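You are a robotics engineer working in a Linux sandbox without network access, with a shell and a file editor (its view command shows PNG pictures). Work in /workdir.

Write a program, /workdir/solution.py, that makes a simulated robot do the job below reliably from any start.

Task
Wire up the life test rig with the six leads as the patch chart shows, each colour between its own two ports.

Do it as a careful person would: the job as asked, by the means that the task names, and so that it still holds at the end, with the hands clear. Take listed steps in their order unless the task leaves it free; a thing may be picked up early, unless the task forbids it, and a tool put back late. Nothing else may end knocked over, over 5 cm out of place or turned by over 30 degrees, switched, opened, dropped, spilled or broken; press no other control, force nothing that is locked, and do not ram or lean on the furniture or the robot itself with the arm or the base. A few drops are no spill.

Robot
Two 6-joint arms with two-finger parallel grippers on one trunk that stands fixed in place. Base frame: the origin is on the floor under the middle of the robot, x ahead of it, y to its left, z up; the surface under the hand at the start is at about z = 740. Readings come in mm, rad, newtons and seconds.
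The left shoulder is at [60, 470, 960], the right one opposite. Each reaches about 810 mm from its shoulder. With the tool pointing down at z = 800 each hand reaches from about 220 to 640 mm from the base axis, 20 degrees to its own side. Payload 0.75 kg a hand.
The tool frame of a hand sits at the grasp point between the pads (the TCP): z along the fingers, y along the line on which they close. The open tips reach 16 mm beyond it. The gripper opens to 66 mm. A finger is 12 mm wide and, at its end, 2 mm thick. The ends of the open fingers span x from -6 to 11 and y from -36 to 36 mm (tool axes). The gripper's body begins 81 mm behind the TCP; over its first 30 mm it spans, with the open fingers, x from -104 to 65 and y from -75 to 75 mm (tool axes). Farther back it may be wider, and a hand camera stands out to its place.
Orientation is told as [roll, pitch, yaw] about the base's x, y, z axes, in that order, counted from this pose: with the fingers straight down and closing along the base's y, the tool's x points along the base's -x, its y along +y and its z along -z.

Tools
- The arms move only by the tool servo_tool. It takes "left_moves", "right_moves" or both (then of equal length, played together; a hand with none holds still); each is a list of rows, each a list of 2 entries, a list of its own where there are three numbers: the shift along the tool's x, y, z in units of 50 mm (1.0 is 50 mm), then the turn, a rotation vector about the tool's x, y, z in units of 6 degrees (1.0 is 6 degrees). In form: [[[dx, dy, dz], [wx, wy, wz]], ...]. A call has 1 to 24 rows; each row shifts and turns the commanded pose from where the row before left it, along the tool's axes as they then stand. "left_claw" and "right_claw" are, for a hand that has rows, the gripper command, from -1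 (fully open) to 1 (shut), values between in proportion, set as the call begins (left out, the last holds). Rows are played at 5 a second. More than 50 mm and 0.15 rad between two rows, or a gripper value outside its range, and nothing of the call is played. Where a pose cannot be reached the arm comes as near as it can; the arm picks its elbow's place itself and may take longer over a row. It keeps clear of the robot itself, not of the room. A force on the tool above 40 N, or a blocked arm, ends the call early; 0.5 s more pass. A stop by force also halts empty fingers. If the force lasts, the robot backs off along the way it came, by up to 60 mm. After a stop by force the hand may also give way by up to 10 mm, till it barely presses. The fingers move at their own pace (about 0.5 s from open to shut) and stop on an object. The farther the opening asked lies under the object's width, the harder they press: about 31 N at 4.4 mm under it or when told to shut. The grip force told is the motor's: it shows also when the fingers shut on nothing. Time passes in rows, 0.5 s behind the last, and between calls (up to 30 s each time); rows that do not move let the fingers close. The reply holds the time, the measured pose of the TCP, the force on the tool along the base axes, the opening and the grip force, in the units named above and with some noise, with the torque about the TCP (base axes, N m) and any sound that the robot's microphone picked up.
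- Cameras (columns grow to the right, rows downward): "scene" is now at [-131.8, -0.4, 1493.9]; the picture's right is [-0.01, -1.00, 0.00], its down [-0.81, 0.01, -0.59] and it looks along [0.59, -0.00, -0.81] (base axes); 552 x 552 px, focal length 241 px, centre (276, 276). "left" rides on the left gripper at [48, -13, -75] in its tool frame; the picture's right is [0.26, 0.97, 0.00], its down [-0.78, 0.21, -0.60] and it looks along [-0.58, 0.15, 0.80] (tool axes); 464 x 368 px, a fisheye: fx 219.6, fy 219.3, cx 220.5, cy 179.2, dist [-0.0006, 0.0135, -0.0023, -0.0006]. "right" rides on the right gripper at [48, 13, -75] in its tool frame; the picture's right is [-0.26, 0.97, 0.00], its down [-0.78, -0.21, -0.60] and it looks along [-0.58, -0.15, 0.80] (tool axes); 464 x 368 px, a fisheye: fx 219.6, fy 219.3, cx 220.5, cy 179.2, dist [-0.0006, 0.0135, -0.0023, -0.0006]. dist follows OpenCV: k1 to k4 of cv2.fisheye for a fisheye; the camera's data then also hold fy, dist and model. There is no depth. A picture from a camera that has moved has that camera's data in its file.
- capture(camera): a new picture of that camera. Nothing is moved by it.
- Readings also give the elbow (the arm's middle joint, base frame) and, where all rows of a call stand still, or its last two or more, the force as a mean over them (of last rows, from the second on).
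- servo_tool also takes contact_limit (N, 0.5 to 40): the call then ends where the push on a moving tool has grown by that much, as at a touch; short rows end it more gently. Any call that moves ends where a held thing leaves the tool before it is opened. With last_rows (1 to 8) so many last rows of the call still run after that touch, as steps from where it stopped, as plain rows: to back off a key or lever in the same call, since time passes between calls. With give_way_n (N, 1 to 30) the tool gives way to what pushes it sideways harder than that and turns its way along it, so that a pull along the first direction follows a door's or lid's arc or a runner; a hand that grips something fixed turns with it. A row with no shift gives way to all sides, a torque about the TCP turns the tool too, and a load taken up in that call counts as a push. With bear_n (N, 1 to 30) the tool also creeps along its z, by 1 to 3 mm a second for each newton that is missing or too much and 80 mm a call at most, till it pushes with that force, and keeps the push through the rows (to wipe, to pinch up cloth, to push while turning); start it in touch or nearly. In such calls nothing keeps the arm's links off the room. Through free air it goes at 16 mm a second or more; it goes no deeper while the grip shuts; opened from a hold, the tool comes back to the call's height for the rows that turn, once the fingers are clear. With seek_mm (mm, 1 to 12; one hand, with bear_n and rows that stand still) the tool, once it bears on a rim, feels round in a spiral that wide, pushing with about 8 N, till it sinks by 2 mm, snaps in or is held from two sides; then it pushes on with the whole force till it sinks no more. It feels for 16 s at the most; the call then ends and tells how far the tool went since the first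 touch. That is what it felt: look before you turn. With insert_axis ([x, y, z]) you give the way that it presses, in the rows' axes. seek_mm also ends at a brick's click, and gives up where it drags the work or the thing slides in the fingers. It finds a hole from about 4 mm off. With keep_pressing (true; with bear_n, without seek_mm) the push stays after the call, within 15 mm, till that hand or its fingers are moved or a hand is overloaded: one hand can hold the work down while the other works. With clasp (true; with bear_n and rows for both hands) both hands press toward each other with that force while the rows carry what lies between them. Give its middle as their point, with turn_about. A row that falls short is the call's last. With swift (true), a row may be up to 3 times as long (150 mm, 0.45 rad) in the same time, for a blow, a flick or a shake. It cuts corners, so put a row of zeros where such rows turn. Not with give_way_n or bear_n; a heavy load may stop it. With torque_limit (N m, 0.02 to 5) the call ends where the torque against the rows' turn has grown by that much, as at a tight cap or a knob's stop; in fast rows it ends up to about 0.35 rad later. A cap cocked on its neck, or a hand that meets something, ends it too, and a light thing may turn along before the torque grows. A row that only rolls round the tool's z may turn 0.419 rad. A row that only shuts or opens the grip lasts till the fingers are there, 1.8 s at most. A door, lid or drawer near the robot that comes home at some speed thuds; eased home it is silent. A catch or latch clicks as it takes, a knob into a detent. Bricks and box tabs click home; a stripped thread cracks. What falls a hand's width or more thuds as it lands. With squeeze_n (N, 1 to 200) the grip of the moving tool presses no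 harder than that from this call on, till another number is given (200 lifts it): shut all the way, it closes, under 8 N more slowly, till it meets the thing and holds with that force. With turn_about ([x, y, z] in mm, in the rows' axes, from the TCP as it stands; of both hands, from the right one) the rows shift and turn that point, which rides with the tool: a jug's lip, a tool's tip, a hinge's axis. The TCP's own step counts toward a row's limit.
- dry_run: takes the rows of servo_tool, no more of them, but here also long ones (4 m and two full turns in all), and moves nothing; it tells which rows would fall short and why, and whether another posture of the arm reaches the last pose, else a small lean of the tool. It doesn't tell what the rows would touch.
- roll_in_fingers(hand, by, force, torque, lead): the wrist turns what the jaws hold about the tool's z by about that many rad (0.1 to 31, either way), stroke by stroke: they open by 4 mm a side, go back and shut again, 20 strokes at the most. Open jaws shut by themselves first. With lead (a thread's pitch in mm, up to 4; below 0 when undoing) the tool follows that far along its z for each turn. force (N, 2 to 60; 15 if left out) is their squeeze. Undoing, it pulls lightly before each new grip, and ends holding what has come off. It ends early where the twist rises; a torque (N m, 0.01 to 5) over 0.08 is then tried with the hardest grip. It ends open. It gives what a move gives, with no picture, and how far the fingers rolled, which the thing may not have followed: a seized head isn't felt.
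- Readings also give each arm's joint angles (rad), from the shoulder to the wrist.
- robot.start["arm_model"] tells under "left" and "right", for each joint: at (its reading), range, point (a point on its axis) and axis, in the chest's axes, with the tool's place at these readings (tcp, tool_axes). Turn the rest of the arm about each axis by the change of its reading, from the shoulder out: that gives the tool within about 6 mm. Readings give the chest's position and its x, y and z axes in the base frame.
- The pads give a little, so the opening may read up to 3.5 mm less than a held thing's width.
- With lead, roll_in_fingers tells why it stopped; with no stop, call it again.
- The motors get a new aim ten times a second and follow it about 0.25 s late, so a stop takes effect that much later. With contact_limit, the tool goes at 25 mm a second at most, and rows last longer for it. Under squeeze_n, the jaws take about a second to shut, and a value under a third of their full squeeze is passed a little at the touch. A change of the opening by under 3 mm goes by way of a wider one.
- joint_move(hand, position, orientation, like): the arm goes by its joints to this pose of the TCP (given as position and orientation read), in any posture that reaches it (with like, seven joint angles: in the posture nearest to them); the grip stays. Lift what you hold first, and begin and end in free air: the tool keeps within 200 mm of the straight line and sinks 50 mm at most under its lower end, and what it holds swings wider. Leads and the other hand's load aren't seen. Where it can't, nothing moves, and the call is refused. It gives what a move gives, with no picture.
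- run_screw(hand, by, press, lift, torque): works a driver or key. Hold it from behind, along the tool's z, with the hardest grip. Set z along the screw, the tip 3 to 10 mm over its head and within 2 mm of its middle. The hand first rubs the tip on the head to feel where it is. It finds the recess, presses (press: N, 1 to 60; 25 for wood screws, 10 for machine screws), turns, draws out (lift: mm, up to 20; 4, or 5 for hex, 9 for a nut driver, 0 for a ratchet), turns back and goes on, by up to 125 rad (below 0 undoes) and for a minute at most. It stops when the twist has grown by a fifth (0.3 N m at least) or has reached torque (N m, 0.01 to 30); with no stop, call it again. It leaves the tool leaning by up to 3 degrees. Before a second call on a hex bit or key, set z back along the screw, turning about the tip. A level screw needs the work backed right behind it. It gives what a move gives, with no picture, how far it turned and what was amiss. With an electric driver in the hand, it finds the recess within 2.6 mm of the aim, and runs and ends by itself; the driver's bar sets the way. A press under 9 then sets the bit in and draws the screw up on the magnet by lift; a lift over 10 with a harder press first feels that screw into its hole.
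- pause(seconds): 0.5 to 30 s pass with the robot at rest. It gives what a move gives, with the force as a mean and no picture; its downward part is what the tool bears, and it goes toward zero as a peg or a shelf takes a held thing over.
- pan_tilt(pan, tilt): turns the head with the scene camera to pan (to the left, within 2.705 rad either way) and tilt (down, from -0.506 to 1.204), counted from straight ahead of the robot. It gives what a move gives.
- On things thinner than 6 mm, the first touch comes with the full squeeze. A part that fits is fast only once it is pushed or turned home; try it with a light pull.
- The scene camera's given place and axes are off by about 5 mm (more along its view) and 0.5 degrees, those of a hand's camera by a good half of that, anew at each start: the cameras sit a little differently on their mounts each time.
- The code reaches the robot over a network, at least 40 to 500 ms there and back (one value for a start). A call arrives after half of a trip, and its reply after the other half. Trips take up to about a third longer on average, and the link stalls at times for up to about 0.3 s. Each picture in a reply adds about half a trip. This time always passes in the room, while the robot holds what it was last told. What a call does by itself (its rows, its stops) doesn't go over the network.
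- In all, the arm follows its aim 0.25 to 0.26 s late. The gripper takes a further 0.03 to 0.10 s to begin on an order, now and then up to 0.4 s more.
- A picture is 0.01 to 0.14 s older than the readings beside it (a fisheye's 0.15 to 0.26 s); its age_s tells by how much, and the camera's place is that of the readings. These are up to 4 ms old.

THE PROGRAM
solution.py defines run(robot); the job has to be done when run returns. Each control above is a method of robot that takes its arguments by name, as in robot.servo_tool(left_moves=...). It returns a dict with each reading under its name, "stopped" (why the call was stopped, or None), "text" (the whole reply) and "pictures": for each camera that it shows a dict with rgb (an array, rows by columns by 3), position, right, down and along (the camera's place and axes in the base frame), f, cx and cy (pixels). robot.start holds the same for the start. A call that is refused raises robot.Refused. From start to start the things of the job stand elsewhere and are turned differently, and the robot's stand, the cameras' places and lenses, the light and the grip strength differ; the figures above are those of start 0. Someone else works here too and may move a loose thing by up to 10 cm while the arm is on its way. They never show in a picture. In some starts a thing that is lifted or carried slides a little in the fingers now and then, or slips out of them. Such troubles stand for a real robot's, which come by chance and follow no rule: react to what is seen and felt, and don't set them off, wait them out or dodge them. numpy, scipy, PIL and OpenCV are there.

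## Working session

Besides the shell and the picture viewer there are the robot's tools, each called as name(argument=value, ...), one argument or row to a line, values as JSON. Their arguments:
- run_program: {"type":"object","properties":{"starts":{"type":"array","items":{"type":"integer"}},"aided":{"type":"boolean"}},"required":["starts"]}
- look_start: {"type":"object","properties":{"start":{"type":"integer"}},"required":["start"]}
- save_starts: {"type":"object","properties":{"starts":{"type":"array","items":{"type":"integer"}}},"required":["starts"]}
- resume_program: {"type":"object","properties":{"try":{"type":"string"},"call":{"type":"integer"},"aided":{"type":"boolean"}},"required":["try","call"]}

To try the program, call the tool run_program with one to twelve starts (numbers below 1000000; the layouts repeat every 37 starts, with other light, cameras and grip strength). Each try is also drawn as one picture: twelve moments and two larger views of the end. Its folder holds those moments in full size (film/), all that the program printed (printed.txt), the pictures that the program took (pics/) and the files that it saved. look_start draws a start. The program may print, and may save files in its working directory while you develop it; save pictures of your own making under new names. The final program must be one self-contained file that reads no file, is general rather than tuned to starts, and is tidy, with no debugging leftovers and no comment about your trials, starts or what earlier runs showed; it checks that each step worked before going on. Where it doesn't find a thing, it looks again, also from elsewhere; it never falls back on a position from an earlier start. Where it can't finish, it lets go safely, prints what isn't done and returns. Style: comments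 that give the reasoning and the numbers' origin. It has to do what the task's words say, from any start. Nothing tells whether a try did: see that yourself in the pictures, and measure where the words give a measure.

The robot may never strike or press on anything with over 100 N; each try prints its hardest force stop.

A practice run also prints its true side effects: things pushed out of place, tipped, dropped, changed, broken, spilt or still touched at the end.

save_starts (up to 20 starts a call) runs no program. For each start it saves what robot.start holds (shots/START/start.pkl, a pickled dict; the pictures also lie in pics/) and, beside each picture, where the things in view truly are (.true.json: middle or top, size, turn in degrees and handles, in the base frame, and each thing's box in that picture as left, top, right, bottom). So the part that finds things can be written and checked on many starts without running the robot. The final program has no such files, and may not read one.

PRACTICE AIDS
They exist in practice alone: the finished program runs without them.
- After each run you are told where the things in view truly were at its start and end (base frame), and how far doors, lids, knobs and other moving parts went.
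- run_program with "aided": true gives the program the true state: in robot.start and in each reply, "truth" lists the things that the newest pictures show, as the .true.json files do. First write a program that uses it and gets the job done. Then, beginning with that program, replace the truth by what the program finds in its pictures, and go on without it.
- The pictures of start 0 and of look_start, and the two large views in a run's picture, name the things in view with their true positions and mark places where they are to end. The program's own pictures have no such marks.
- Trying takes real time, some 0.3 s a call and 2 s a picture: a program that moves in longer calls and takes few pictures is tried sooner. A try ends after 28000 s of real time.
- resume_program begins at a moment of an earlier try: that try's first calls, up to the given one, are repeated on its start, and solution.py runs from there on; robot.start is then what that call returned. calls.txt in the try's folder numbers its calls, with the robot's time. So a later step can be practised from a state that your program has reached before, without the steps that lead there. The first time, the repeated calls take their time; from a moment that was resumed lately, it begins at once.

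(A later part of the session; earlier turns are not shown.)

```bash
cd /workdir && cat src/k_job.py
```

```text
# ---------------------------------------------------------------------------
# The job. A lead is lifted whole by one plug, so that it comes free of the
# others, and let down where its second plug will be easy to take. Its rear
# port is served first and each box by the arm on its side: then no hand has to
# reach under or over a cable that is already in.
# ---------------------------------------------------------------------------
CABLE = 400.0
LEAD_LENGTH = 480.0  # from the middle of one plug to the tip of the other
STRAIGHT = 150.0  # so much cable is laid straight behind a plug, which it would turn otherwise
TETHER = 270.0  # how far from a seated plug its twin is carried or laid, so that the cable stays slack
WIDTH = 420.0  # other people's things begin 48 cm to either side of the rig's middle


class Job:
    def __init__(self, cell):
        self.cell, self.bench, self.arms = cell, cell.bench, cell.arms
        self.ground = None  # the bench as the head camera last saw it
        self.shunned = []  # places at which a plug could not be taken
        self.tried = []  # places at which the present lead has been laid

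    def sockets(self, colour, filled):
        return [s for s in self.bench.sockets if s.colour == colour and s.filled == filled]

    def room(self, places):
        return np.min([box.distance(places) for box in self.bench.boxes], axis=0)

    def shunning(self, places, more=()):
        return sum(norm(places - place, axis=-1) < 25 for place in [*self.shunned, *more])

    def floor(self):
        """A grid of the places on the bench where leads may be put."""
        near, far = self.cell.front + 40, self.bench.chart[0] - 40
        middle = np.mean([box.pose[1] for box in self.bench.boxes])
        return level_grid(((near + far) / 2, middle), ((far - near) / 2, WIDTH), TABLE + THICK / 2, 20.0)

    def on_floor(self, values, places):
        """Values given on that grid, at any places; beyond it they rise by 10 for each mm."""
        cells = (self.floor()[0, 0, :2] - places[..., :2]) / 20
        within = np.clip(cells, 0, np.subtract(values.shape, 1))
        return ndimage.map_coordinates(values, np.moveaxis(within, -1, 0), order=1) + 200 * norm(cells - within, axis=-1)

    # ---- which port, by which arm ----

    def course(self, colour):
        """The lead's empty sockets in the order in which they are served, each with its arm: the one on
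        the side of the lead's rear box (of the narrower, if it has two), wherever that reaches."""
        front, *rear = sorted(self.bench.boxes, key=lambda box: box.pose[0])
        home = min((s.box for s in self.bench.sockets if s.colour == colour), key=lambda box: (box is front, box.size[1]))
        arms = self.arms if home.pose[1] == max(box.pose[1] for box in rear) else self.arms[::-1]
        course = []
        for socket in sorted(self.sockets(colour, False), key=lambda s: (s.box is front, norm(s.place - arms[0].shoulder))):
            able = [arm for arm in arms if upright_posture(self.bench, arm, socket) is not None]
            if not able:
                raise Trouble("no arm reaches the port")
            course.append((socket, able[0]))
        return course

    def order(self):
        """The leads from the middle of the rear row outward, so that each hand works away from its finished cables."""
        rear = sorted(self.bench.boxes, key=lambda box: box.pose[0])[1:]
        middle = np.mean([box.pose[1] for box in rear])
        ends = {}
        for socket in self.bench.sockets:
            ends.setdefault(socket.colour, []).extend([socket.place[1] - middle] * (socket.box in rear))
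        return sorted(ends, key=lambda colour: (len(ends[colour]) < 2, sum(ends[colour]) > 0, abs(sum(ends[colour]))))

    # ---- finding a plug ----

    def inspect(self, colour, place, arms):
        """The plugs of a colour round a place, as a hand sees them from close by, and that ground."""
        for pitch, arm in itertools.product((10, -5, -20, -35), arms):
            q = self.cell.vantage(arm, place, 215, (pitch,), (0, 30, -30))
            if q is not None:
                self.cell.travel(arm, q, opening=66)
                tag("inspect")
                ground = Ground(arm.look(), place, (85, 85), self.bench.solids + [Fingers(arm)])
                plugs = ground.plugs(colour)
                note("inspect", arm.side, place, [(p.place[:2], p.angle, p.score) for p in plugs])
                return [plug for plug in plugs if plug.score > 0.6 and self.room(plug.place) > 3], ground
        return [], None

    def search(self, colour, hint):
        """Give the plugs of a colour, one close look after another."""
        if hint and not self.cell.jolted:
            yield self.inspect(colour, *hint)
        self.ground = Ground(self.cell.overview(), (450, 30), (260, 600), self.bench.solids)
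        candidates, tried = [plug for plug in self.ground.plugs(colour) if self.room(plug.place) > 0], []
        note("scene", colour, [(p.place[:2], p.angle, p.score) for p in candidates[:5]])
        for candidate in sorted(candidates, key=lambda plug: 0.05 * self.shunning(plug.place) - plug.score):
            near = all(norm(candidate.place - s.place) < CABLE for s in self.sockets(colour, True))
            if near and len(tried) < 4 and all(norm(candidate.place - place) > 50 for place in tried):
                tried.append(candidate.place)
                yield self.inspect(colour, candidate.place, sorted(self.arms, key=lambda arm: norm(arm.shoulder - candidate.place)))

    # ---- planning ----

    def givers(self, plug):
        """The grasps in which a plug can be lifted at all, the most upright first."""
        grasps = [Grasp(arm, turn, rad(tilt)) for tilt in (10, -10, 25, -25, 37, -37) for turn in (0, np.pi) for arm in self.arms]
        return ([grasp for grasp in grasps if grasp.possible(self.bench, [plug.place], [plug.angle])[0]]
                or [grasp for grasp in grasps if grasp.possible(self.bench, [plug.place], [plug.angle], SPARE / 3, 0)[0]])

    def poses(self):
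        """All ways for a plug to lie on the bench: a grid of places and angles."""
        grid, angles = self.floor(), np.arange(-np.pi, np.pi, np.pi / 12)
        return np.repeat(grid[:, :, None], len(angles), 2), np.broadcast_to(angles, (*grid.shape[:2], len(angles)))

    def chances(self, grasps, places, turns, wanted):
        """How likely one of these grasps will take a plug that is meant to lie so, for the `wanted` ones. When
        a plug is let go, the cable shifts it by some 10 mm and turns it by up to half a radian."""
        fits, wanted = np.zeros(turns.shape, bool), ndimage.maximum_filter(wanted, (3, 3, 7), mode=("nearest", "nearest", "wrap"))
        for grasp in grasps:
            untried = wanted & ~fits
            fits[untried] = grasp.possible(self.bench, places[untried], turns[untried])
        return ndimage.gaussian_filter(fits * 1.0, (0.6, 0.6, 1.5), mode=("nearest", "nearest", "wrap"))

    def staging(self, plug, givers, taker):
        """Where to lay a plug so that the taker can bring it to a port, or at least can lift it if it could not
        so far. Gives the grasp for carrying it there and the plug as it is to lie, or None."""
        places, turns = self.poses()
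        tips = places + (BODY / 2 + PIN) * heading(turns)
        room = np.minimum(self.room(places), self.room(tips))
        free = (room > 18) & (tips[..., 0] > self.cell.front + 25)
        free &= np.any([norm(places - arm.shoulder, axis=-1) < 750 for arm in {grasp.arm for grasp in givers}], axis=0)
        cost = (2 * np.maximum(55 - room, 0) + 0.1 * norm(places - plug.place, axis=-1)
                + 900 * self.ground.clutter(places, 20, plug.colour) + 300 * self.shunning(places, self.tried))
        # The cable turns a plug till the pin points away from where it comes from.
        anchors = self.sockets(plug.colour, True)
        for anchor in anchors:
            free &= norm(places - anchor.place, axis=-1) < TETHER + 25
            cost += 120 * wrap(turns - bearing(places - anchor.place)) ** 2
        chances = self.chances([Grasp(taker)], places, turns, free)
        if all(grasp.arm is not taker for grasp in givers):
            chances = np.maximum(chances, 0.65 * self.chances([Grasp(taker, turn, 0.0) for turn in (0, np.pi)], places, turns, free))
        free &= chances > 0.05
        places, turns, cost = places[free], turns[free], (cost + 700 * (1 - chances))[free]
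        least, best = np.inf, None
        trails = {arm: self.trails(plug.colour, arm, plug.place, places, turns)[0] for arm in {grasp.arm for grasp in givers} if not anchors}
        for k, grasp in enumerate(givers):
            q, reached = grasp.arm.joints_for(*grasp.pose(places, turns))
            if anchors:
                # Spinning the wrist twists the cable.
                total = cost + 6 * (q[:, 5] - (grasp.arm.q if self.cell.held else grasp.joints(plug, 0))[5]) ** 2
            else:
                total = cost + trails[grasp.arm]
            total = np.where(reached, total + 3 * k, np.inf)
            worth = np.argsort(total)[:min(600, np.sum(total < least))]
            fits = worth[grasp.possible(self.bench, places[worth], turns[worth], room=8)]
            if len(fits):
                least, best = total[fits[0]], (grasp, Plug(plug.colour, places[fits[0]], turns[fits[0]], 1.0))
        note("staging", least)
        return best

    def landing_costs(self, colour, arm, start):
        """For each place of the floor, how bad it is for letting down the second plug of a lead that hangs over `start`."""
        places = self.floor()
        reach = norm((places - arm.shoulder)[..., :2], axis=-1)
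        # It swings and lands up to 4 cm off, and on its way it must not catch on a box.
        passing = np.min([self.room(start + (places - start) * t) for t in np.linspace(0.2, 1, 9)], axis=0)
        return (0.15 * np.maximum(75 - self.room(places), 0) ** 2 + 4 * np.maximum(self.cell.front + 75 - places[..., 0], 0)
                + 900 * self.ground.clutter(places, 25, colour) + 2 * np.maximum(-passing, 0) + 5 * np.maximum(reach - 640, 0))

    def landing_for_port(self, colour, arm, start, socket, taker):
        """Where the second plug is best left while the first goes into a socket, for the taker to fetch it."""
        places, turns = self.poses()
        out = (places[:, :, 0] - socket.place) * [1, 1, 0]
        outward = np.abs(wrap(turns - bearing(out)[..., None])) <= np.pi / 24
        cost = 700 * (1 - (self.chances([Grasp(taker)], places, turns, outward) * outward).max(-1))
        # From the hand over the port, the cable reaches 280 mm along the bench.
        cost += 9 * np.maximum(norm(out, axis=-1) - 280, 0) + 1.5 * np.maximum(250 - norm(out, axis=-1), 0)
        # The cable is to run neither under the hand nor over another box.
        back = bearing(-arm.pose(upright_posture(self.bench, arm, socket))[1][:, 2])
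        cost += 200 * np.maximum(0.9 - np.abs(wrap(bearing(out) - back)), 0)
        for t in (0.4, 0.6, 0.8):
            cost += 25 * sum(box.distance(socket.place + t * out) < 0 for box in self.bench.boxes if box is not socket.box)
        # It touches down a little farther out, and is drawn straight from there.
        costs, touches = self.landing_costs(colour, arm, start), places[:, :, 0] + 45 * unit(out)
        best = np.unravel_index((cost + (costs + self.on_floor(costs, touches)) / 2).argmin(), cost.shape)
        return places[best][0], touches[best]

    def trails(self, colour, arm, start, places, turns):
        """For plugs that are to lie so, the cost of the best way to lay out the cable, and where the second plug
        then lands. All of the cable is laid out, since slack curls into loops; it may bend once."""
        bends, short = np.array(list(itertools.product(np.arange(-1.6, 1.61, 0.2), (0, 40, 80)))).T
        bend = (places - STRAIGHT * heading(turns))[:, None]
        ends = bend - (LEAD_LENGTH + 10 - STRAIGHT - short)[:, None] * heading(turns[:, None] + bends)
        cost = self.on_floor(self.landing_costs(colour, arm, start), ends) + 50 * bends ** 2 + 0.03 * short ** 2
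        floor = self.floor()
        under = 50 * np.clip(1 - self.room(floor) / 15, 0, 4) + 150 * self.ground.clutter(floor, 12, colour)
        for points in [bend + t * (places[:, None] - bend) for t in (0.3, 0.6)] + [bend + t * (ends - bend) for t in np.arange(0, 1, 0.2)]:
            # A cable may lie nearer to the bench's edge than a plug.
            cost += self.on_floor(under, points + np.clip(floor[-1, 0, 0] - points[..., :1], 0, 25) * [1, 0, 0])
        return cost.min(1), ends[np.arange(len(ends)), cost.argmin(1)]

    def plan(self, plugs, ground, taker):
        """Choose a plug and a grasp. Gives them with the plug as it is to be laid first, or with None to go straight on."""
        options = []
        for plug in plugs:
            beside = plug.place + corners((-12, -4, 4), (-13, -9, 0, 9, 13), (0,)) @ rot_z(plug.angle).T
            cost = 3 * (1 - plug.score) + 5 * ground.clutter(beside, 2, plug.colour).mean() + 0.8 * self.shunning(plug.place)
            direct = Grasp(taker).possible(self.bench, [plug.place], [plug.angle], SPARE / 2, 4)[0]
            options += [(cost, plug, True)] * bool(direct) + [(cost + 1.5, plug, False)]
        for _, plug, direct in sorted(options, key=lambda option: option[0]):
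            staged = (Grasp(taker), None) if direct else self.staging(plug, self.givers(plug), taker)
            if staged:
                return plug, *staged
        return None

    # ---- taking, carrying and laying ----

    def touch_down(self, grasp, plug, opening=None):
        """Lower the fingertips on to the bench, so that their height is certain, and stop pressing.
        Gives how far above the bench they stand."""
        arm = grasp.arm
        stopped = arm.move(grasp.joints(plug, 20), step=15, opening=opening) or arm.move(grasp.joints(plug, 6), step=9)
        if not stopped and (arm.pose()[0] - grasp.pose(plug.place, plug.angle)[0])[2] < 10.5:
            # The farther the arm reaches, the softer it is and the deeper it has to aim.
            arm.move(grasp.joints(plug, -2 - norm((plug.place - arm.shoulder)[:2]) / 120), step=5)
        arm.play([arm.rest()])
        miss = arm.pose()[0] - grasp.pose(plug.place, plug.angle)[0]
        note("touch", miss @ rot_z(plug.angle))
        return miss[2]

    @staticmethod
    def neighbours(ground, plug):
        """How far from a plug's left and right side the next plug begins, and whether anything at all lies within the jaws."""
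        across, gaps, crowded = np.arange(8, 28.0), [], False
        for side in (1, -1):
            beside = plug.place + corners((-14, -8, -2, 4), side * across, (0,)) @ rot_z(plug.angle).T
            taken = ground.clutter(beside, 0.8).reshape(4, -1)
            # What is 7 mm wide is no cable.
            wide = np.lib.stride_tricks.sliding_window_view(np.sort(taken, axis=0)[-2] > 0.5, 7).all(1)
            gaps.append(across[wide.argmax()] - THICK / 2 if wide.any() else np.inf)
            crowded |= taken[:, 2:7].max() > 0.5
        return np.array(gaps), crowded

    def reach_down(self, grasp, plug):
        """Set the fingertips down on either side of a plug, each in the middle of the room that it has there.
        Gives the plug as last seen, the fingertips' height, and whether something else lies between them."""
        arm, doubted = grasp.arm, self.shunning(plug.place) > 1
        # The fingers come down to about 1.7 mm sideways, and a narrow gap may take several tries.
        dithers = [0, 1.5, -1.5, 0.5]
        for _ in range(6):
            self.cell.travel(arm, grasp.joints(plug, HOVER), opening=JAWS)
            tag("hover")
            ground = Ground(arm.look(), plug.place, (22, 22), self.bench.solids + [Fingers(arm)])
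            seen = ground.plugs(plug.colour)
            note("hover", [(((p.place - plug.place) @ rot_z(plug.angle))[:2], wrap(p.angle - plug.angle), p.score) for p in seen])
            # Glare can hide a plug from so close; if it was found here twice, the fingers will tell.
            if not seen and not doubted:
                raise Trouble("the plug is gone")
            before, plug = plug, min(seen or [plug], key=lambda other: norm(other.place - plug.place))
            if not grasp.possible(self.bench, [plug.place], [plug.angle], 0, -3)[0]:
                raise Trouble("the plug lies otherwise than it seemed")
            if norm(plug.place - before.place) > 12 or abs(wrap(plug.angle - before.angle)) > 0.25:
                continue
            gaps, crowded = self.neighbours(ground, plug)
            left, right = np.clip(gaps / 2 - 0.7, 0.3, (JAWS - THICK) / 2)
            note("gaps", gaps, crowded)
            aim = plug.shifted(0, (left - right) / 2 + dithers.pop(0))
            height = self.touch_down(grasp, aim, THICK + left + right)
            # The bench's height is known to 3 mm; a cable is 4 mm thick, and another plug 13.
            if height < 8.5:
                return plug, height, crowded
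            arm.move(grasp.joints(aim, HOVER), step=15)
            if not dithers:
                break
        raise Trouble("the fingers do not get down beside the plug")

    def pick(self, grasp, plug):
        """Take a plug. Gives the grip, or None if it will do for carrying only."""
        arm = grasp.arm
        self.shunned.append(plug.place)
        plug, height, crowded = self.reach_down(grasp, plug)
        arm.play([arm.aim], opening=0)
        # The pads give by 1 mm on a plug. On its edge it is 4 mm wider, and so it is with a cable beside
        # it; that is left lying if the fingers close higher up.
        wide = arm.reading("opening") >= 14
        if wide and crowded:
            arm.play([arm.aim], opening=JAWS)
            arm.move(grasp.joints(plug, 14), step=15)
            arm.move(grasp.joints(plug, height + 5), step=5)
            arm.play([arm.aim], opening=0)
        width, grip = arm.reading("opening"), grasp.grip(plug, *arm.pose(), wide)
        if not 10 < width < 18.5:
            arm.play([arm.aim], opening=JAWS)
            arm.move(grasp.joints(plug, HOVER), step=15)
            raise Trouble(f"the fingers closed to {width} mm, not on a plug")
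        self.shunned.pop()
        self.cell.held = grasp
        if not grasp.for_plugging or height > 5 or wide and crowded:
            return None
        self.cell.travel(arm, grasp.joints(plug, HOVER))
        tag("grip", grip)
        first = grip.tip.copy()  # DEV
        grip.take(arm.look(), *arm.pose())
        grip.on_edge = arm.reading("opening") >= 14
        contrast = grip.measure((5, 3.5), 0.45, 14)
        note("grip", first, grip.tip, grip.lean - LEAN, contrast, width)
        return grip

    def hang(self, place, goal):
        """Hold the lead up so that its second plug hangs 6 cm over a place. The cable keeps some of every bend
        and twist, so the tail points down as far as it can without a turn on the way to the joint angles `goal`."""
        grasp = self.cell.held
        arm, out = grasp.arm, unit((place - grasp.arm.shoulder) * [1, 1, 0])
        *angles, astray = np.array(list(itertools.product(bearing(out) + np.arange(-1.5, 1.6, 0.3), np.pi - np.arange(0.5, 1.6, 0.2),
                                                          np.arange(-3, 3.1, 0.25), (-120, -80, -40, 0, 40, 80)))).T
        axes = Rotation.from_euler("ZYZ", np.transpose(angles)).as_matrix()
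        tail = -axes @ grasp.axes[0]
        level, rise = tail * [1, 1, 0], 1 + tail[:, 2:]
        # The stiff cable bows out from the tail, the wider and the longer the more that points up.
        tcp = place * [1, 1, 0] + astray[:, None] * out - 35 * rise * unit(level) - 15 * level + (TABLE + LEAD_LENGTH + 55 - 45 * rise) * UP
        q, reached = arm.joints_for(tcp, axes, SPARE / 2)
        reached &= (norm((tcp - HAND * axes[..., 2] - arm.shoulder)[:, :2], axis=1) > 130) & (q[:, 4] > 0.5)
        twist = np.arccos(np.clip(axes[..., 1] @ arm.pose(goal)[1][:, 1], -1, 1))
        cost = np.arccos(np.clip(-tail[:, 2], -1, 1)) ** 2 + 3 * twist ** 2 + 0.15 * np.sum((q - goal) ** 2, 1) + (astray / 25) ** 2
        if not reached.any():
            raise Trouble("the lead cannot be lifted here")
        best = np.where(reached, cost, np.inf).argmin()
        note("hang", q[best], "tail", tail[best], "twist", twist[best], astray[best])
        self.cell.travel(arm, q[best])
        tag("hang")  # DEV
        self.cell.link.capture("scene")  # DEV

    def paying_out(self, start, landing, end, goal):
        """Lift the whole lead where it lies and carry it over a landing place. Gives the way on to above
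        `end`, along which the second plug touches down and the cable is laid out."""
        way, last = unit((end - landing) * [1, 1, 0]), norm((end - landing)[:2])
        self.hang(start, goal)
        self.hang(landing - 25 * way, goal)
        tcp = self.cell.held.arm.pose()[0]
        bow, taut = (tcp - landing + 25 * way) * [1, 1, 0], tcp[2] - TABLE - 70
        lengths = np.linspace(25, last, 4)[:, None]
        heights = np.minimum(np.sqrt(np.maximum(taut ** 2 - lengths ** 2, 0)) - 25, LEAD_LENGTH + 80 - lengths)
        return list(landing + lengths * way + bow * (1 - lengths / last) + UP * np.maximum(heights, CRUISE - TABLE))

    def overhead(self, anchor, end, beyond=0.0):
        """Places on an arch over the lead's seated plug. Carried along it, the cable is lifted clear and
        cannot catch on the other plugs. By going `beyond` the end, its slack falls away from the arm."""
        arm = self.cell.held.arm
        aside = np.cross(UP, unit((end - anchor.place) * [1, 1, 0]))
        places = np.linspace(arm.pose()[0], end + beyond * aside * np.sign(aside @ (end - arm.shoulder)), 6)[1:] * [1, 1, 0]
        if self.room(places).min() > 20:
            return []
        heights = np.sqrt(np.maximum(TETHER ** 2 - norm((places - anchor.place)[:, :2], axis=1) ** 2, 0))
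        return list(places + UP * np.maximum(anchor.place[2] + BODY + heights, CRUISE)[:, None])

    def lay(self, laid):
        grasp = self.cell.held
        arm, anchors, start = grasp.arm, self.sockets(laid.colour, True), grasp.arm.pose()[0]
        self.tried.append(laid.place)
        if anchors:
            via = self.overhead(anchors[0], laid.place)[:-1]
        else:
            landing = self.trails(laid.colour, arm, start, laid.place[None], np.array([laid.angle]))[1][0]
            note("land at", landing)
            via = self.paying_out(start, landing, laid.shifted(-STRAIGHT, 0).place, grasp.joints(laid, HOVER))
        # Coming in along the pin draws the cable straight, so that it does not turn the plug afterwards.
        behind = laid.shifted(-45, 0)
        first = behind if grasp.possible(self.bench, [behind.place], [behind.angle], room=12)[0] else laid
        self.cell.travel(arm, grasp.joints(first, HOVER), via=via)
        self.touch_down(grasp, laid)
        arm.play([arm.aim], opening=JAWS)
        self.cell.held = None
        arm.move(grasp.joints(laid, HOVER), step=15)
        tag("laid")  # DEV
        self.cell.link.capture("scene")  # DEV

    def lay_ready(self, colour, taker):
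        """Lay the held plug where the taker can grip it afresh. Gives where to look for it."""
        grasp = self.cell.held
        plan = self.staging(Plug(colour, grasp.arm.pose()[0], 0.0, 1.0), [grasp], taker)
        if not plan:
            raise Trouble("no room to lay the plug")
        note("lay", plan[1].place[:2], plan[1].angle)
        self.lay(plan[1])
        return plan[1].place, [taker, grasp.arm]

    def let_go(self, colour):
        """Free the hand after trouble. Gives where to look for the plug, if it was laid down in good order."""
        for _ in range(2):
            if self.cell.held and self.cell.held.arm.reading("opening") > 8:
                try:
                    return self.lay_ready(colour, self.cell.held.arm)
                except Trouble as trouble:
                    note("TROUBLE laying", trouble)
        if self.cell.held:
            arm, self.cell.held = self.cell.held.arm, None
            arm.play([arm.rest()], opening=JAWS)
        return None

    # ---- the whole ----

    def advance(self, colour, hint):
        """Plug in one plug of a lead, or lay it ready. Gives where to look next, if that is known."""
        for plugs, ground in self.search(colour, hint):
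            (socket, taker), *later = self.course(colour)
            plan = self.plan(plugs, ground, taker)
            if plan:
                break
        else:
            raise Trouble("no plug to be had")
        plug, grasp, laid = plan
        note("plan", str(socket), grasp.arm.side, plug.place[:2], plug.angle, grasp.tilt, laid and (laid.place[:2], laid.angle, taker.side))
        grip = self.pick(grasp, plug)
        if laid:
            self.lay(laid)
            return laid.place, [taker, grasp.arm]
        if not grip:
            return self.lay_ready(colour, taker)
        insertion = Insertion(self.cell, taker, socket, grip)
        note("insert", insertion.posture)
        if later:
            place, landing = self.landing_for_port(colour, taker, plug.place, socket, later[0][1])
            note("land at", landing, place)
            via, hint = self.paying_out(plug.place, landing, socket.place, insertion.posture), (place, [later[0][1], taker])
        else:
            via, hint = self.overhead(self.sockets(colour, True)[0], socket.place, 55), None
        insertion.approach(via)
        insertion.run()
        return hint

    def wire(self, colour):
        hint, troubles = None, 0
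        self.shunned, self.tried = [], []
        for _ in range(12):
            if not self.sockets(colour, False) or troubles > 4:
                return
            note("==", colour)
            try:
                hint = self.advance(colour, hint)
            except Trouble as trouble:
                note("TROUBLE", trouble)
                troubles += 1
                hint = self.let_go(colour)

    def work(self):
        for _ in range(2):
            for colour in self.order():
                self.wire(colour)
        self.cell.overview()
```

```bash
cd /workdir && cat src/i_cell.py src/g_hand.py src/d_survey.py
```

```text
# ---------------------------------------------------------------------------
# Moving about, and getting to know the bench.
# ---------------------------------------------------------------------------
CRUISE = TABLE + 195  # the fingers pass over the arches of the leads that are in


class Cell:
    """The robot at its bench. One arm works at a time while the other is parked."""

    def __init__(self, link, boxes):
        self.link, self.bench = link, Bench(boxes)
        self.arms = [Arm(link, "left"), Arm(link, "right")]
        self.parked = set()
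        self.head_shift = np.zeros(6)  # what the head camera's given pose is off by
        self.front = None  # x of the bench's front edge
        self.held = None  # the grasp in which a plug is held
        self.jolted = False  # whether something has happened that may have shifted a box

    def park_pose(self, arm):
        # Above and beside the leads: out of the other arm's way and out of the head camera's view.
        return arm.joints_for(np.array([290.0, -500.0 * arm.sign, 1020.0]), tool_axes(0))[0]

    def park(self, arm):
        if arm not in self.parked:
            self.travel(arm, self.park_pose(arm))
            self.parked.add(arm)

    def raised(self, arm, q):
        tcp, axes = arm.pose(q)
        if tcp[2] > CRUISE - 10:
            return q
        above = np.r_[tcp[:2], CRUISE]
        straight, reached = arm.joints_for(above, axes, spare=0)
        return straight if reached and norm(straight - q) < 0.9 else arm.bring(q, np.zeros(3), above)

    def routes(self, arm, goal, via):
        """Ways to a goal, the best first: straight if it is near, else up, across and down; by nearer
        and higher places if the chart or the stand is in the way."""
        (a, a_axes), (b, b_axes) = arm.pose(), arm.pose(goal)
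        up, down = self.raised(arm, arm.q), self.raised(arm, goal)
        detours = [[np.r_[min(a[0], b[0]) - back, (a[1] + b[1]) / 2, max(CRUISE + 30, (a[2] + b[2]) / 2)]] for back in (0, 90)]
        if not via and norm((a - b)[:2]) < 90 and norm(goal - arm.q) < 1.2 and min(a[2], b[2]) < TABLE + 80:
            yield [goal]
        for places in [via] * bool(via) + [[]] + detours:
            between = [arm.passing(q, place) for q, place in zip(np.linspace(up, down, len(places) + 2)[1:], places)]
            route = [arm.q, up, *[q for q in between if q is not None], down, goal]
            yield [q for before, q in zip(route, route[1:]) if q is not before] or [goal]

    def room(self, arm, route, opening):
        """The least clearance of the hand on a route from where it stands."""
        way = [arm.q] + [q for a, b in zip([arm.q, *route], route) for q in arm.way(a, b, 45)]
        return self.bench.clearance(arm, *map(np.array, zip(*map(arm.pose, way))), opening).min()

    def travel(self, arm, goal, opening=None, via=()):
        for other in self.arms:
            if other is not arm:
                self.park(other)
        self.parked.discard(arm)
        width = int(max(arm.reading("opening"), opening or 0) / 4 + 1) * 4
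        if arm.adrift:
            note("adrift")
            arm.move(self.raised(arm, arm.q))
            arm.jump(arm.q)
        for dodge in ([-70, 0, 5], [-30, -70 * arm.sign, 5], [-30, 70 * arm.sign, 5], None):
            start, best = arm.q, (-np.inf, None)
            enough = min(25, *[self.bench.clearance(arm, *arm.pose(q), width) - 3 for q in (start, goal)])
            for route in self.routes(arm, goal, list(via)):
                best = max(best, (self.room(arm, route, width), route), key=lambda option: option[0])
                if best[0] >= enough:
                    break
            if best[0] < min(enough, 0):
                raise Trouble("no free way for the hand")
            stopped = arm.move(*best[1], step=32 if self.held else 44, opening=opening)
            if self.held and arm.reading("opening") < 8:
                raise Trouble("the plug slipped out of the fingers")
            if not stopped:
                # Friction and sag keep a joint within 0.05 rad of its aim.
                arm.adrift |= np.abs(arm.aim - arm.q - LEAD.mean(0)).max() > 0.06
                return
            note("travel stopped", stopped)
            # Most likely a cable has caught. Pulling on would drag a box, so go back, and slip out on the level.
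            self.jolted = True
            passed = np.argmin([norm(arm.pose(q)[0] - arm.pose()[0]) for q in best[1]])
            arm.move(*best[1][:passed][::-1], start)
            if self.held or dodge is None:
                break
            tcp, axes = arm.pose()
            aside = arm.passing(arm.q, tcp + rot_z(bearing(tcp - arm.shoulder)) @ dodge)
            if aside is not None and self.room(arm, [aside], width) > min(enough, 2):
                arm.move(aside, step=15)
        raise Trouble(stopped)

    def vantage(self, arm, target, distance, pitches, turns):
        """Joint angles from which the hand camera sees a place past its own fingers; None if there are none."""
        camera, sight = np.array([48, 13 * arm.sign, -75]), unit(np.array([-0.2, 0, 1]))
        for pitch, turn in itertools.product(pitches, turns):
            axes = tool_axes(bearing(target - arm.shoulder) - arm.sign * rad(turn), rad(pitch))
            tcp = target - axes @ (camera + distance * sight)
            q, reached = arm.joints_for(tcp, axes)
            if reached and self.bench.clearance(arm, tcp, axes, 68) > 25:
                return q
        return None

    def head_view(self):
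        for arm in self.arms:
            self.park(arm)
        return View(self.link.capture("scene")).moved(self.head_shift)

    def overview(self):
        """A picture of the bench by the head camera. The boxes are measured anew if one has moved."""
        view = self.head_view()
        for box in self.bench.boxes:
            score, pose = spot_box(view, box, box.pose, (25, 25, 0.09))
            # A panel under its leads still correlates by 0.5, and is placed to 3 mm and 0.04 rad.
            if score < 0.4 or norm(pose[:2] - box.pose[:2]) > 7 or abs(pose[2] - box.pose[2]) > 0.07:
                note("MOVED", box.name, score, pose - box.pose)
                self.jolted = True
        if self.jolted:
            for box in self.bench.boxes:
                box.pose = spot_box(view, box, box.pose, (150, 150, 0.51))[1]
            self.bench.rebuild()
            self.survey()
            view = self.head_view()
        return view

    def survey(self):
        """Place the boxes and both arms to a millimetre, from eight close looks."""
        bench, self.jolted = self.bench, False
        survey, (front, *rear) = Survey(bench.boxes, self.arms), sorted(bench.boxes, key=lambda box: box.pose[0])
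        # The hand keeps above the arches of the leads.
        distance = 240 if any(socket.filled for socket in bench.sockets) else 200
        for arm in self.arms:
            near, far = sorted(rear, key=lambda box: arm.sign * box.pose[1])
            middles = [box.to_base(np.zeros(3)) for box in (front, near, far)]
            for target, pitches, turns in ((middles[0], (10, 0, -10, -20, -30), (45, 30)), (middles[1], (-10, -20, -30), (-10, 0)),
                                           ((middles[1] + middles[2]) / 2, (-45, -55), (25, 35, 15)), (middles[0], (-45, -55), (-25, -35, 0, 25))):
                q = self.vantage(arm, target, distance, pitches, turns)
                if q is not None:
                    self.travel(arm, q, opening=66)
                    tag("survey")
                    located = locate(arm.look(), bench.boxes, 8, 0.08)
                    note("survey", located and len(located[1]))
                    if located:
                        survey.add(arm, *located)
                        survey.fit(5)
        if len({sight[0] for sight in survey.sights}) < len(self.arms):
            raise Trouble("the hands do not see the boxes")
        survey.fit()
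        shift = np.mean([box.pose for box in bench.boxes] - survey.first, axis=0)[:2]
        self.head_shift[:2] += shift
        bench.chart[:2] += shift
        bench.rebuild()
        note("boxes", [box.pose for box in bench.boxes], "shift", self.head_shift[:2], [arm.error for arm in self.arms])

    def prepare(self):
        bench = self.bench
        for arm in self.arms:
            arm.jump(self.park_pose(arm))
            self.parked.add(arm)
        self.link.call("pan_tilt", pan=0.0, tilt=0.94)
        self.link.call("pause", seconds=0.5)
        view = self.head_view()
        for box in bench.boxes:
            score, box.pose = spot_box(view, box)
            note(box.name, score, box.pose)
        front, *rear = sorted(bench.boxes, key=lambda box: box.pose[0])
        score, bench.chart = spot_chart(view, np.mean([box.pose for box in rear], axis=0))
        self.front = front_edge(view, front.pose[0] - 75)
        note("chart", score, bench.chart, "front", self.front)
        bench.rebuild()
        colours, ports = chart_evidence(view, bench.chart, bench.boxes)
        rows = [list(BARS)[k] for k in best_match(colours)[0]]
        for end, k in enumerate(best_match(ports)[0]):
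            bench.sockets[k].colour = rows[end // 2]
        self.survey()
# ---------------------------------------------------------------------------
# The hand, and what stands in its way.
# ---------------------------------------------------------------------------
FINGERTIP = 16.0  # beyond the TCP
# A lying plug is taken with the hand leaning back over its cable. At 37 degrees the bracket on
# the hand's back clears the bench then, and the camera clears the panels once the plug is upright.
TILT = rad(37)
LEAN = np.pi / 2 - TILT  # between such a plug and the fingers
JAWS = 27  # opening for a plug: 7 mm to spare a side, and the next plug lies 25 mm off
HOVER = 40  # from this height the hand takes its last look at a plug and comes straight down


@functools.lru_cache(None)
def hand_shape(sign, opening):
    """The hand's convex parts in its own axes, and points spread over them.

    Fingers, camera, rail, motor and bracket, as measured in pictures of one hand by the other.
    """
    finger = np.r_[corners((-6, 7), (0, 2), (FINGERTIP,)), corners((-21, 21), (2, 24), (-32,)),
                   corners((-30, 30), (2, 29), (-62,)), corners((-22, 22), (4, 29), (-85,))] + [0, opening / 2, 0]
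    parts = [finger, finger * [1, -1, 1], corners((42, 66), (13 * sign - 10, 13 * sign + 10), (-93, -73)),
             corners((-32, 30), (-77, 77), (-112, -79)), corners((-36, 30), (-36, 36), (-235, -112)),
             corners((-110, -32), (-26, 26), (-148, -96))]
    cloud = np.array([a + (b - a) * t for part in parts for a, b in itertools.combinations(part, 2) for t in np.linspace(0, 1, 7)])
    solids = [Solid(part) for part in parts]
    # Only points on the parts' edges matter, and one for each 8 mm of them.
    cloud = cloud[np.any([(np.abs(solid.heights(cloud)) < 0.01).sum(1) * (solid.gap(cloud) < 0.01) > 1 for solid in solids], axis=0)]
    return solids, np.concatenate([*parts, cloud[np.unique(np.round(cloud / 8), axis=0, return_index=True)[1]]])


class Fingers:
    """What a hand's own fingers hide from its camera."""

    def __init__(self, arm):
        self.tcp, self.axes = arm.pose()
        self.parts = hand_shape(arm.sign, round(arm.reading("opening")))[0][:2]

    def hides(self, eye, points, margin):
        eye, points = (eye - self.tcp) @ self.axes, (points - self.tcp) @ self.axes
        return np.any([part.hides(eye, points, margin) for part in self.parts], axis=0)


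class Socket:
    """A port, the colour that the chart gives it, and whether its plug is in."""

    def __init__(self, box, name):
        self.box, self.name, self.colour, self.filled = box, name, None, False

    def __str__(self):
        return f"{self.colour} lead in {self.box.name} {self.name}"

    @property
    def place(self):
        return self.box.port(self.name)

    def outline(self):
        """Points on a plug that stands here."""
        return self.place + np.r_[corners((-6.5, 0, 6.5), (-6.5, 0, 6.5), (15, BODY)), corners((-3, 3), (-3, 3), (BODY + 10,))]


class Bench:
    """The boxes, their sockets, the chart and the robot's own stand."""

    def __init__(self, boxes):
        self.boxes, self.chart, self.solids = boxes, None, []
        self.sockets = [Socket(box, name) for box in boxes for name in box.ports]

    def rebuild(self):
        self.solids = [Solid(box.to_base(corners(*[(-d / 2, d / 2) for d in box.size[:2]], (-box.size[2], 0)))) for box in self.boxes]
        # The chart is placed by the head camera alone, so it is taken 15 mm nearer and wider.
        sheet = on_sheet(self.chart - [15, 0, 0], corners((-SHEET[0] / 2 - 15, SHEET[0] / 2 + 15), (0, SHEET[1] + 15), (0,))[:, :2])
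        self.solids.append(Solid(np.r_[sheet, sheet * [1, 1, 0] + TABLE * UP]))
        # The robot's stand is 95 mm higher than the bench and ends 175 mm ahead of its middle.
        self.solids.append(Solid(corners((-300, 180), (-800, 800), (600, 838))))

    def clearance(self, arm, tcp, axes, opening):
        """How far a hand in one or many poses stays from boxes, chart, stand and the plugs that are in."""
        parts, cloud = hand_shape(arm.sign, opening)
        cloud = tcp[..., None, :] + cloud @ np.swapaxes(axes, -1, -2)
        points = [box.to_base(corners(*[(-d / 2, d / 2) for d in box.size[:2]], (0,))) for box in self.boxes]
        points = (np.concatenate(points + [s.outline() for s in self.sockets if s.filled]) - tcp[..., None, :]) @ axes
        return np.min([solid.gap(cloud).min(-1) for solid in self.solids] + [part.gap(points).min(-1) for part in parts], axis=0)


class Grasp:
    """A way to take a lying plug: the fingertips stand on the bench on either side of its middle. The camera
    is on the pin's side (turn 0) or the cable's (turn pi), and the hand leans away from the camera by `tilt`."""

    def __init__(self, arm, turn=0.0, tilt=TILT):
        self.arm, self.turn, self.tilt, self.axes = arm, turn, tilt, tool_axes(np.pi + turn, tilt)
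        self.for_plugging = turn == 0 and tilt == TILT

    def pose(self, place, angle, lift=0.0):
        axes = np.stack([heading(angle), heading(angle + np.pi / 2), heading(angle) * 0 + UP], -1) @ self.axes
        # A leaning finger stands on its corner, 6 mm off its middle.
        return place - FINGERTIP * axes[..., 2] + (6 * abs(np.sin(self.tilt)) - THICK / 2 + lift) * UP, axes

    def joints(self, plug, lift):
        q, reached = self.arm.joints_for(*self.pose(plug.place, plug.angle, lift), spare=0)
        if not reached:
            raise Trouble("the plug lies out of reach")
        return q

    def possible(self, bench, places, angles, spare=SPARE, room=6):
        """For which of these lying plugs the arm reaches this grasp, with room for the hand on its way down."""
        poses = [self.pose(np.array(places), np.array(angles), lift) for lift in (0, HOVER)]
        (low, low_ok), (high, high_ok) = (self.arm.joints_for(*pose, spare) for pose in poses)
        fits = low_ok & high_ok & (norm(high - low, axis=1) < 1)
        for tcp, axes in poses:
            for part in np.array_split(np.flatnonzero(fits), fits.sum() // 200 + 1):
                fits[part] = bench.clearance(self.arm, tcp[part], axes[part], JAWS) > room
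        return fits

    def grip(self, plug, tcp, axes, on_edge=False):
        """The grip that the hand gets on a plug if it closes in this pose."""
        # That the fingertips stand on the bench fixes the height better than the readings do. Plugs
        # seen seated in their ports show that they then sit 2.9 mm farther up the pads than drawn.
        height, along = self.pose(plug.place, plug.angle)[0][2] - 2.9 - 2 * on_edge, heading(plug.angle) @ axes
        return Grip((plug.tip - np.r_[tcp[:2], height]) @ axes * [1, 0, 1], np.arctan2(along[0], along[2]), on_edge)


def upright_posture(bench, arm, socket, grip=None):
    """The best joint angles for pushing a plug into a socket; None if there are none."""
    grasp, plug = Grasp(arm), Plug(None, np.zeros(3), 0.0, 1.0)
    grip, best = grip or grasp.grip(plug, *grasp.pose(plug.place, plug.angle)), (None, -np.inf)
    for yaw in np.arange(-1.2, 1.21, 0.08):
        axes = tool_axes(yaw, -np.arcsin(grip.upright[0]))
        q, reached = arm.joints_for(socket.place - axes @ grip.tip, axes)
        if reached:
            room = bench.clearance(arm, *arm.pose(arm.bring(q, grip.tip, socket.place - PIN * UP)), 20)
            # A bent elbow and a bent wrist are steadier; a straight wrist spins the forearm at the least change of pose.
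            merit = min(room, 7) / 2 + 4 * min(q[2], 1.1) + 4 * min(q[4], 0.6) - 0.3 * abs(q[3]) - 0.5 * abs(yaw - socket.box.pose[2])
            # The cables rise straight out of the plugs that are in, and should not be pressed.
            for stub in ((s.place + np.outer((60, 80, 100), UP) - arm.pose(q)[0]) @ axes for s in bench.sockets if s.filled):
                merit -= max(25 - min(part.gap(stub).min() for part in hand_shape(arm.sign, 20)[0]), 0) / 25
            if room > 2 and max(abs(q[3]), abs(q[5])) < 2.6 and merit > best[1]:
                best = (q, merit)
    return best[0]
class Survey:
    """The boxes' poses and both arms' errors, fitted together to the print seen by the hands."""

    def __init__(self, boxes, arms):
        self.boxes, self.arms, self.sights = boxes, arms, []
        self.first = np.array([b.pose for b in boxes])
        self.estimate = np.zeros(3 * len(boxes) + len(arms) * len(ARM_SPREAD))

    def add(self, arm, view, found):
        owners = np.array([self.boxes.index(f[0]) for f in found])
        own, pixels = np.array([f[1] for f in found]), np.array([f[2] for f in found])
        points = np.array([b.to_base(c) for b, c, _, _ in found])
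        # Beyond the fitted errors a camera's pose scatters by about 1 mm and 0.3 degrees, which
        # moves all marks of one picture together.
        scatter = np.stack([(view.moved(d).pixels(points) - view.pixels(points)).ravel()
                            for d in np.diag([1.0] * 3 + [0.005] * 3)], -1)
        cov = np.diag(np.repeat(pixel_error([f[3] for f in found]), 2) ** 2) + scatter @ scatter.T
        self.sights.append((arm, arm.q.copy(), view.picture, owners, own, pixels, np.linalg.inv(np.linalg.cholesky(cov))))

    def split(self, x):
        return self.first + x[:self.first.size].reshape(-1, 3), x[self.first.size:].reshape(len(self.arms), -1)

    def misses(self, x):
        poses, errors = self.split(x)
        rows = []
        for arm, q, picture, owners, own, pixels, whiten in self.sights:
            points = np.stack([b.to_base(own, p) for b, p in zip(self.boxes, poses)])[owners, np.arange(len(own))]
            seen = arm.view(picture, q, errors[self.arms.index(arm)]).pixels(points)
            rows.append((whiten @ (seen - pixels).ravel()).reshape(-1, 2))
        return np.concatenate(rows)

    def fit(self, rounds=8):
        # The head camera placed the boxes to about 10 mm and 3 degrees.
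        spread = np.r_[np.tile([10, 10, 0.05], len(self.boxes)), np.tile(ARM_SPREAD, len(self.arms))]
        self.estimate = solve(self.misses, spread, self.estimate, rounds)
        poses, errors = self.split(self.estimate)
        for box, pose in zip(self.boxes, poses):
            box.pose = pose
        for arm, error in zip(self.arms, errors):
            arm.error = error
```

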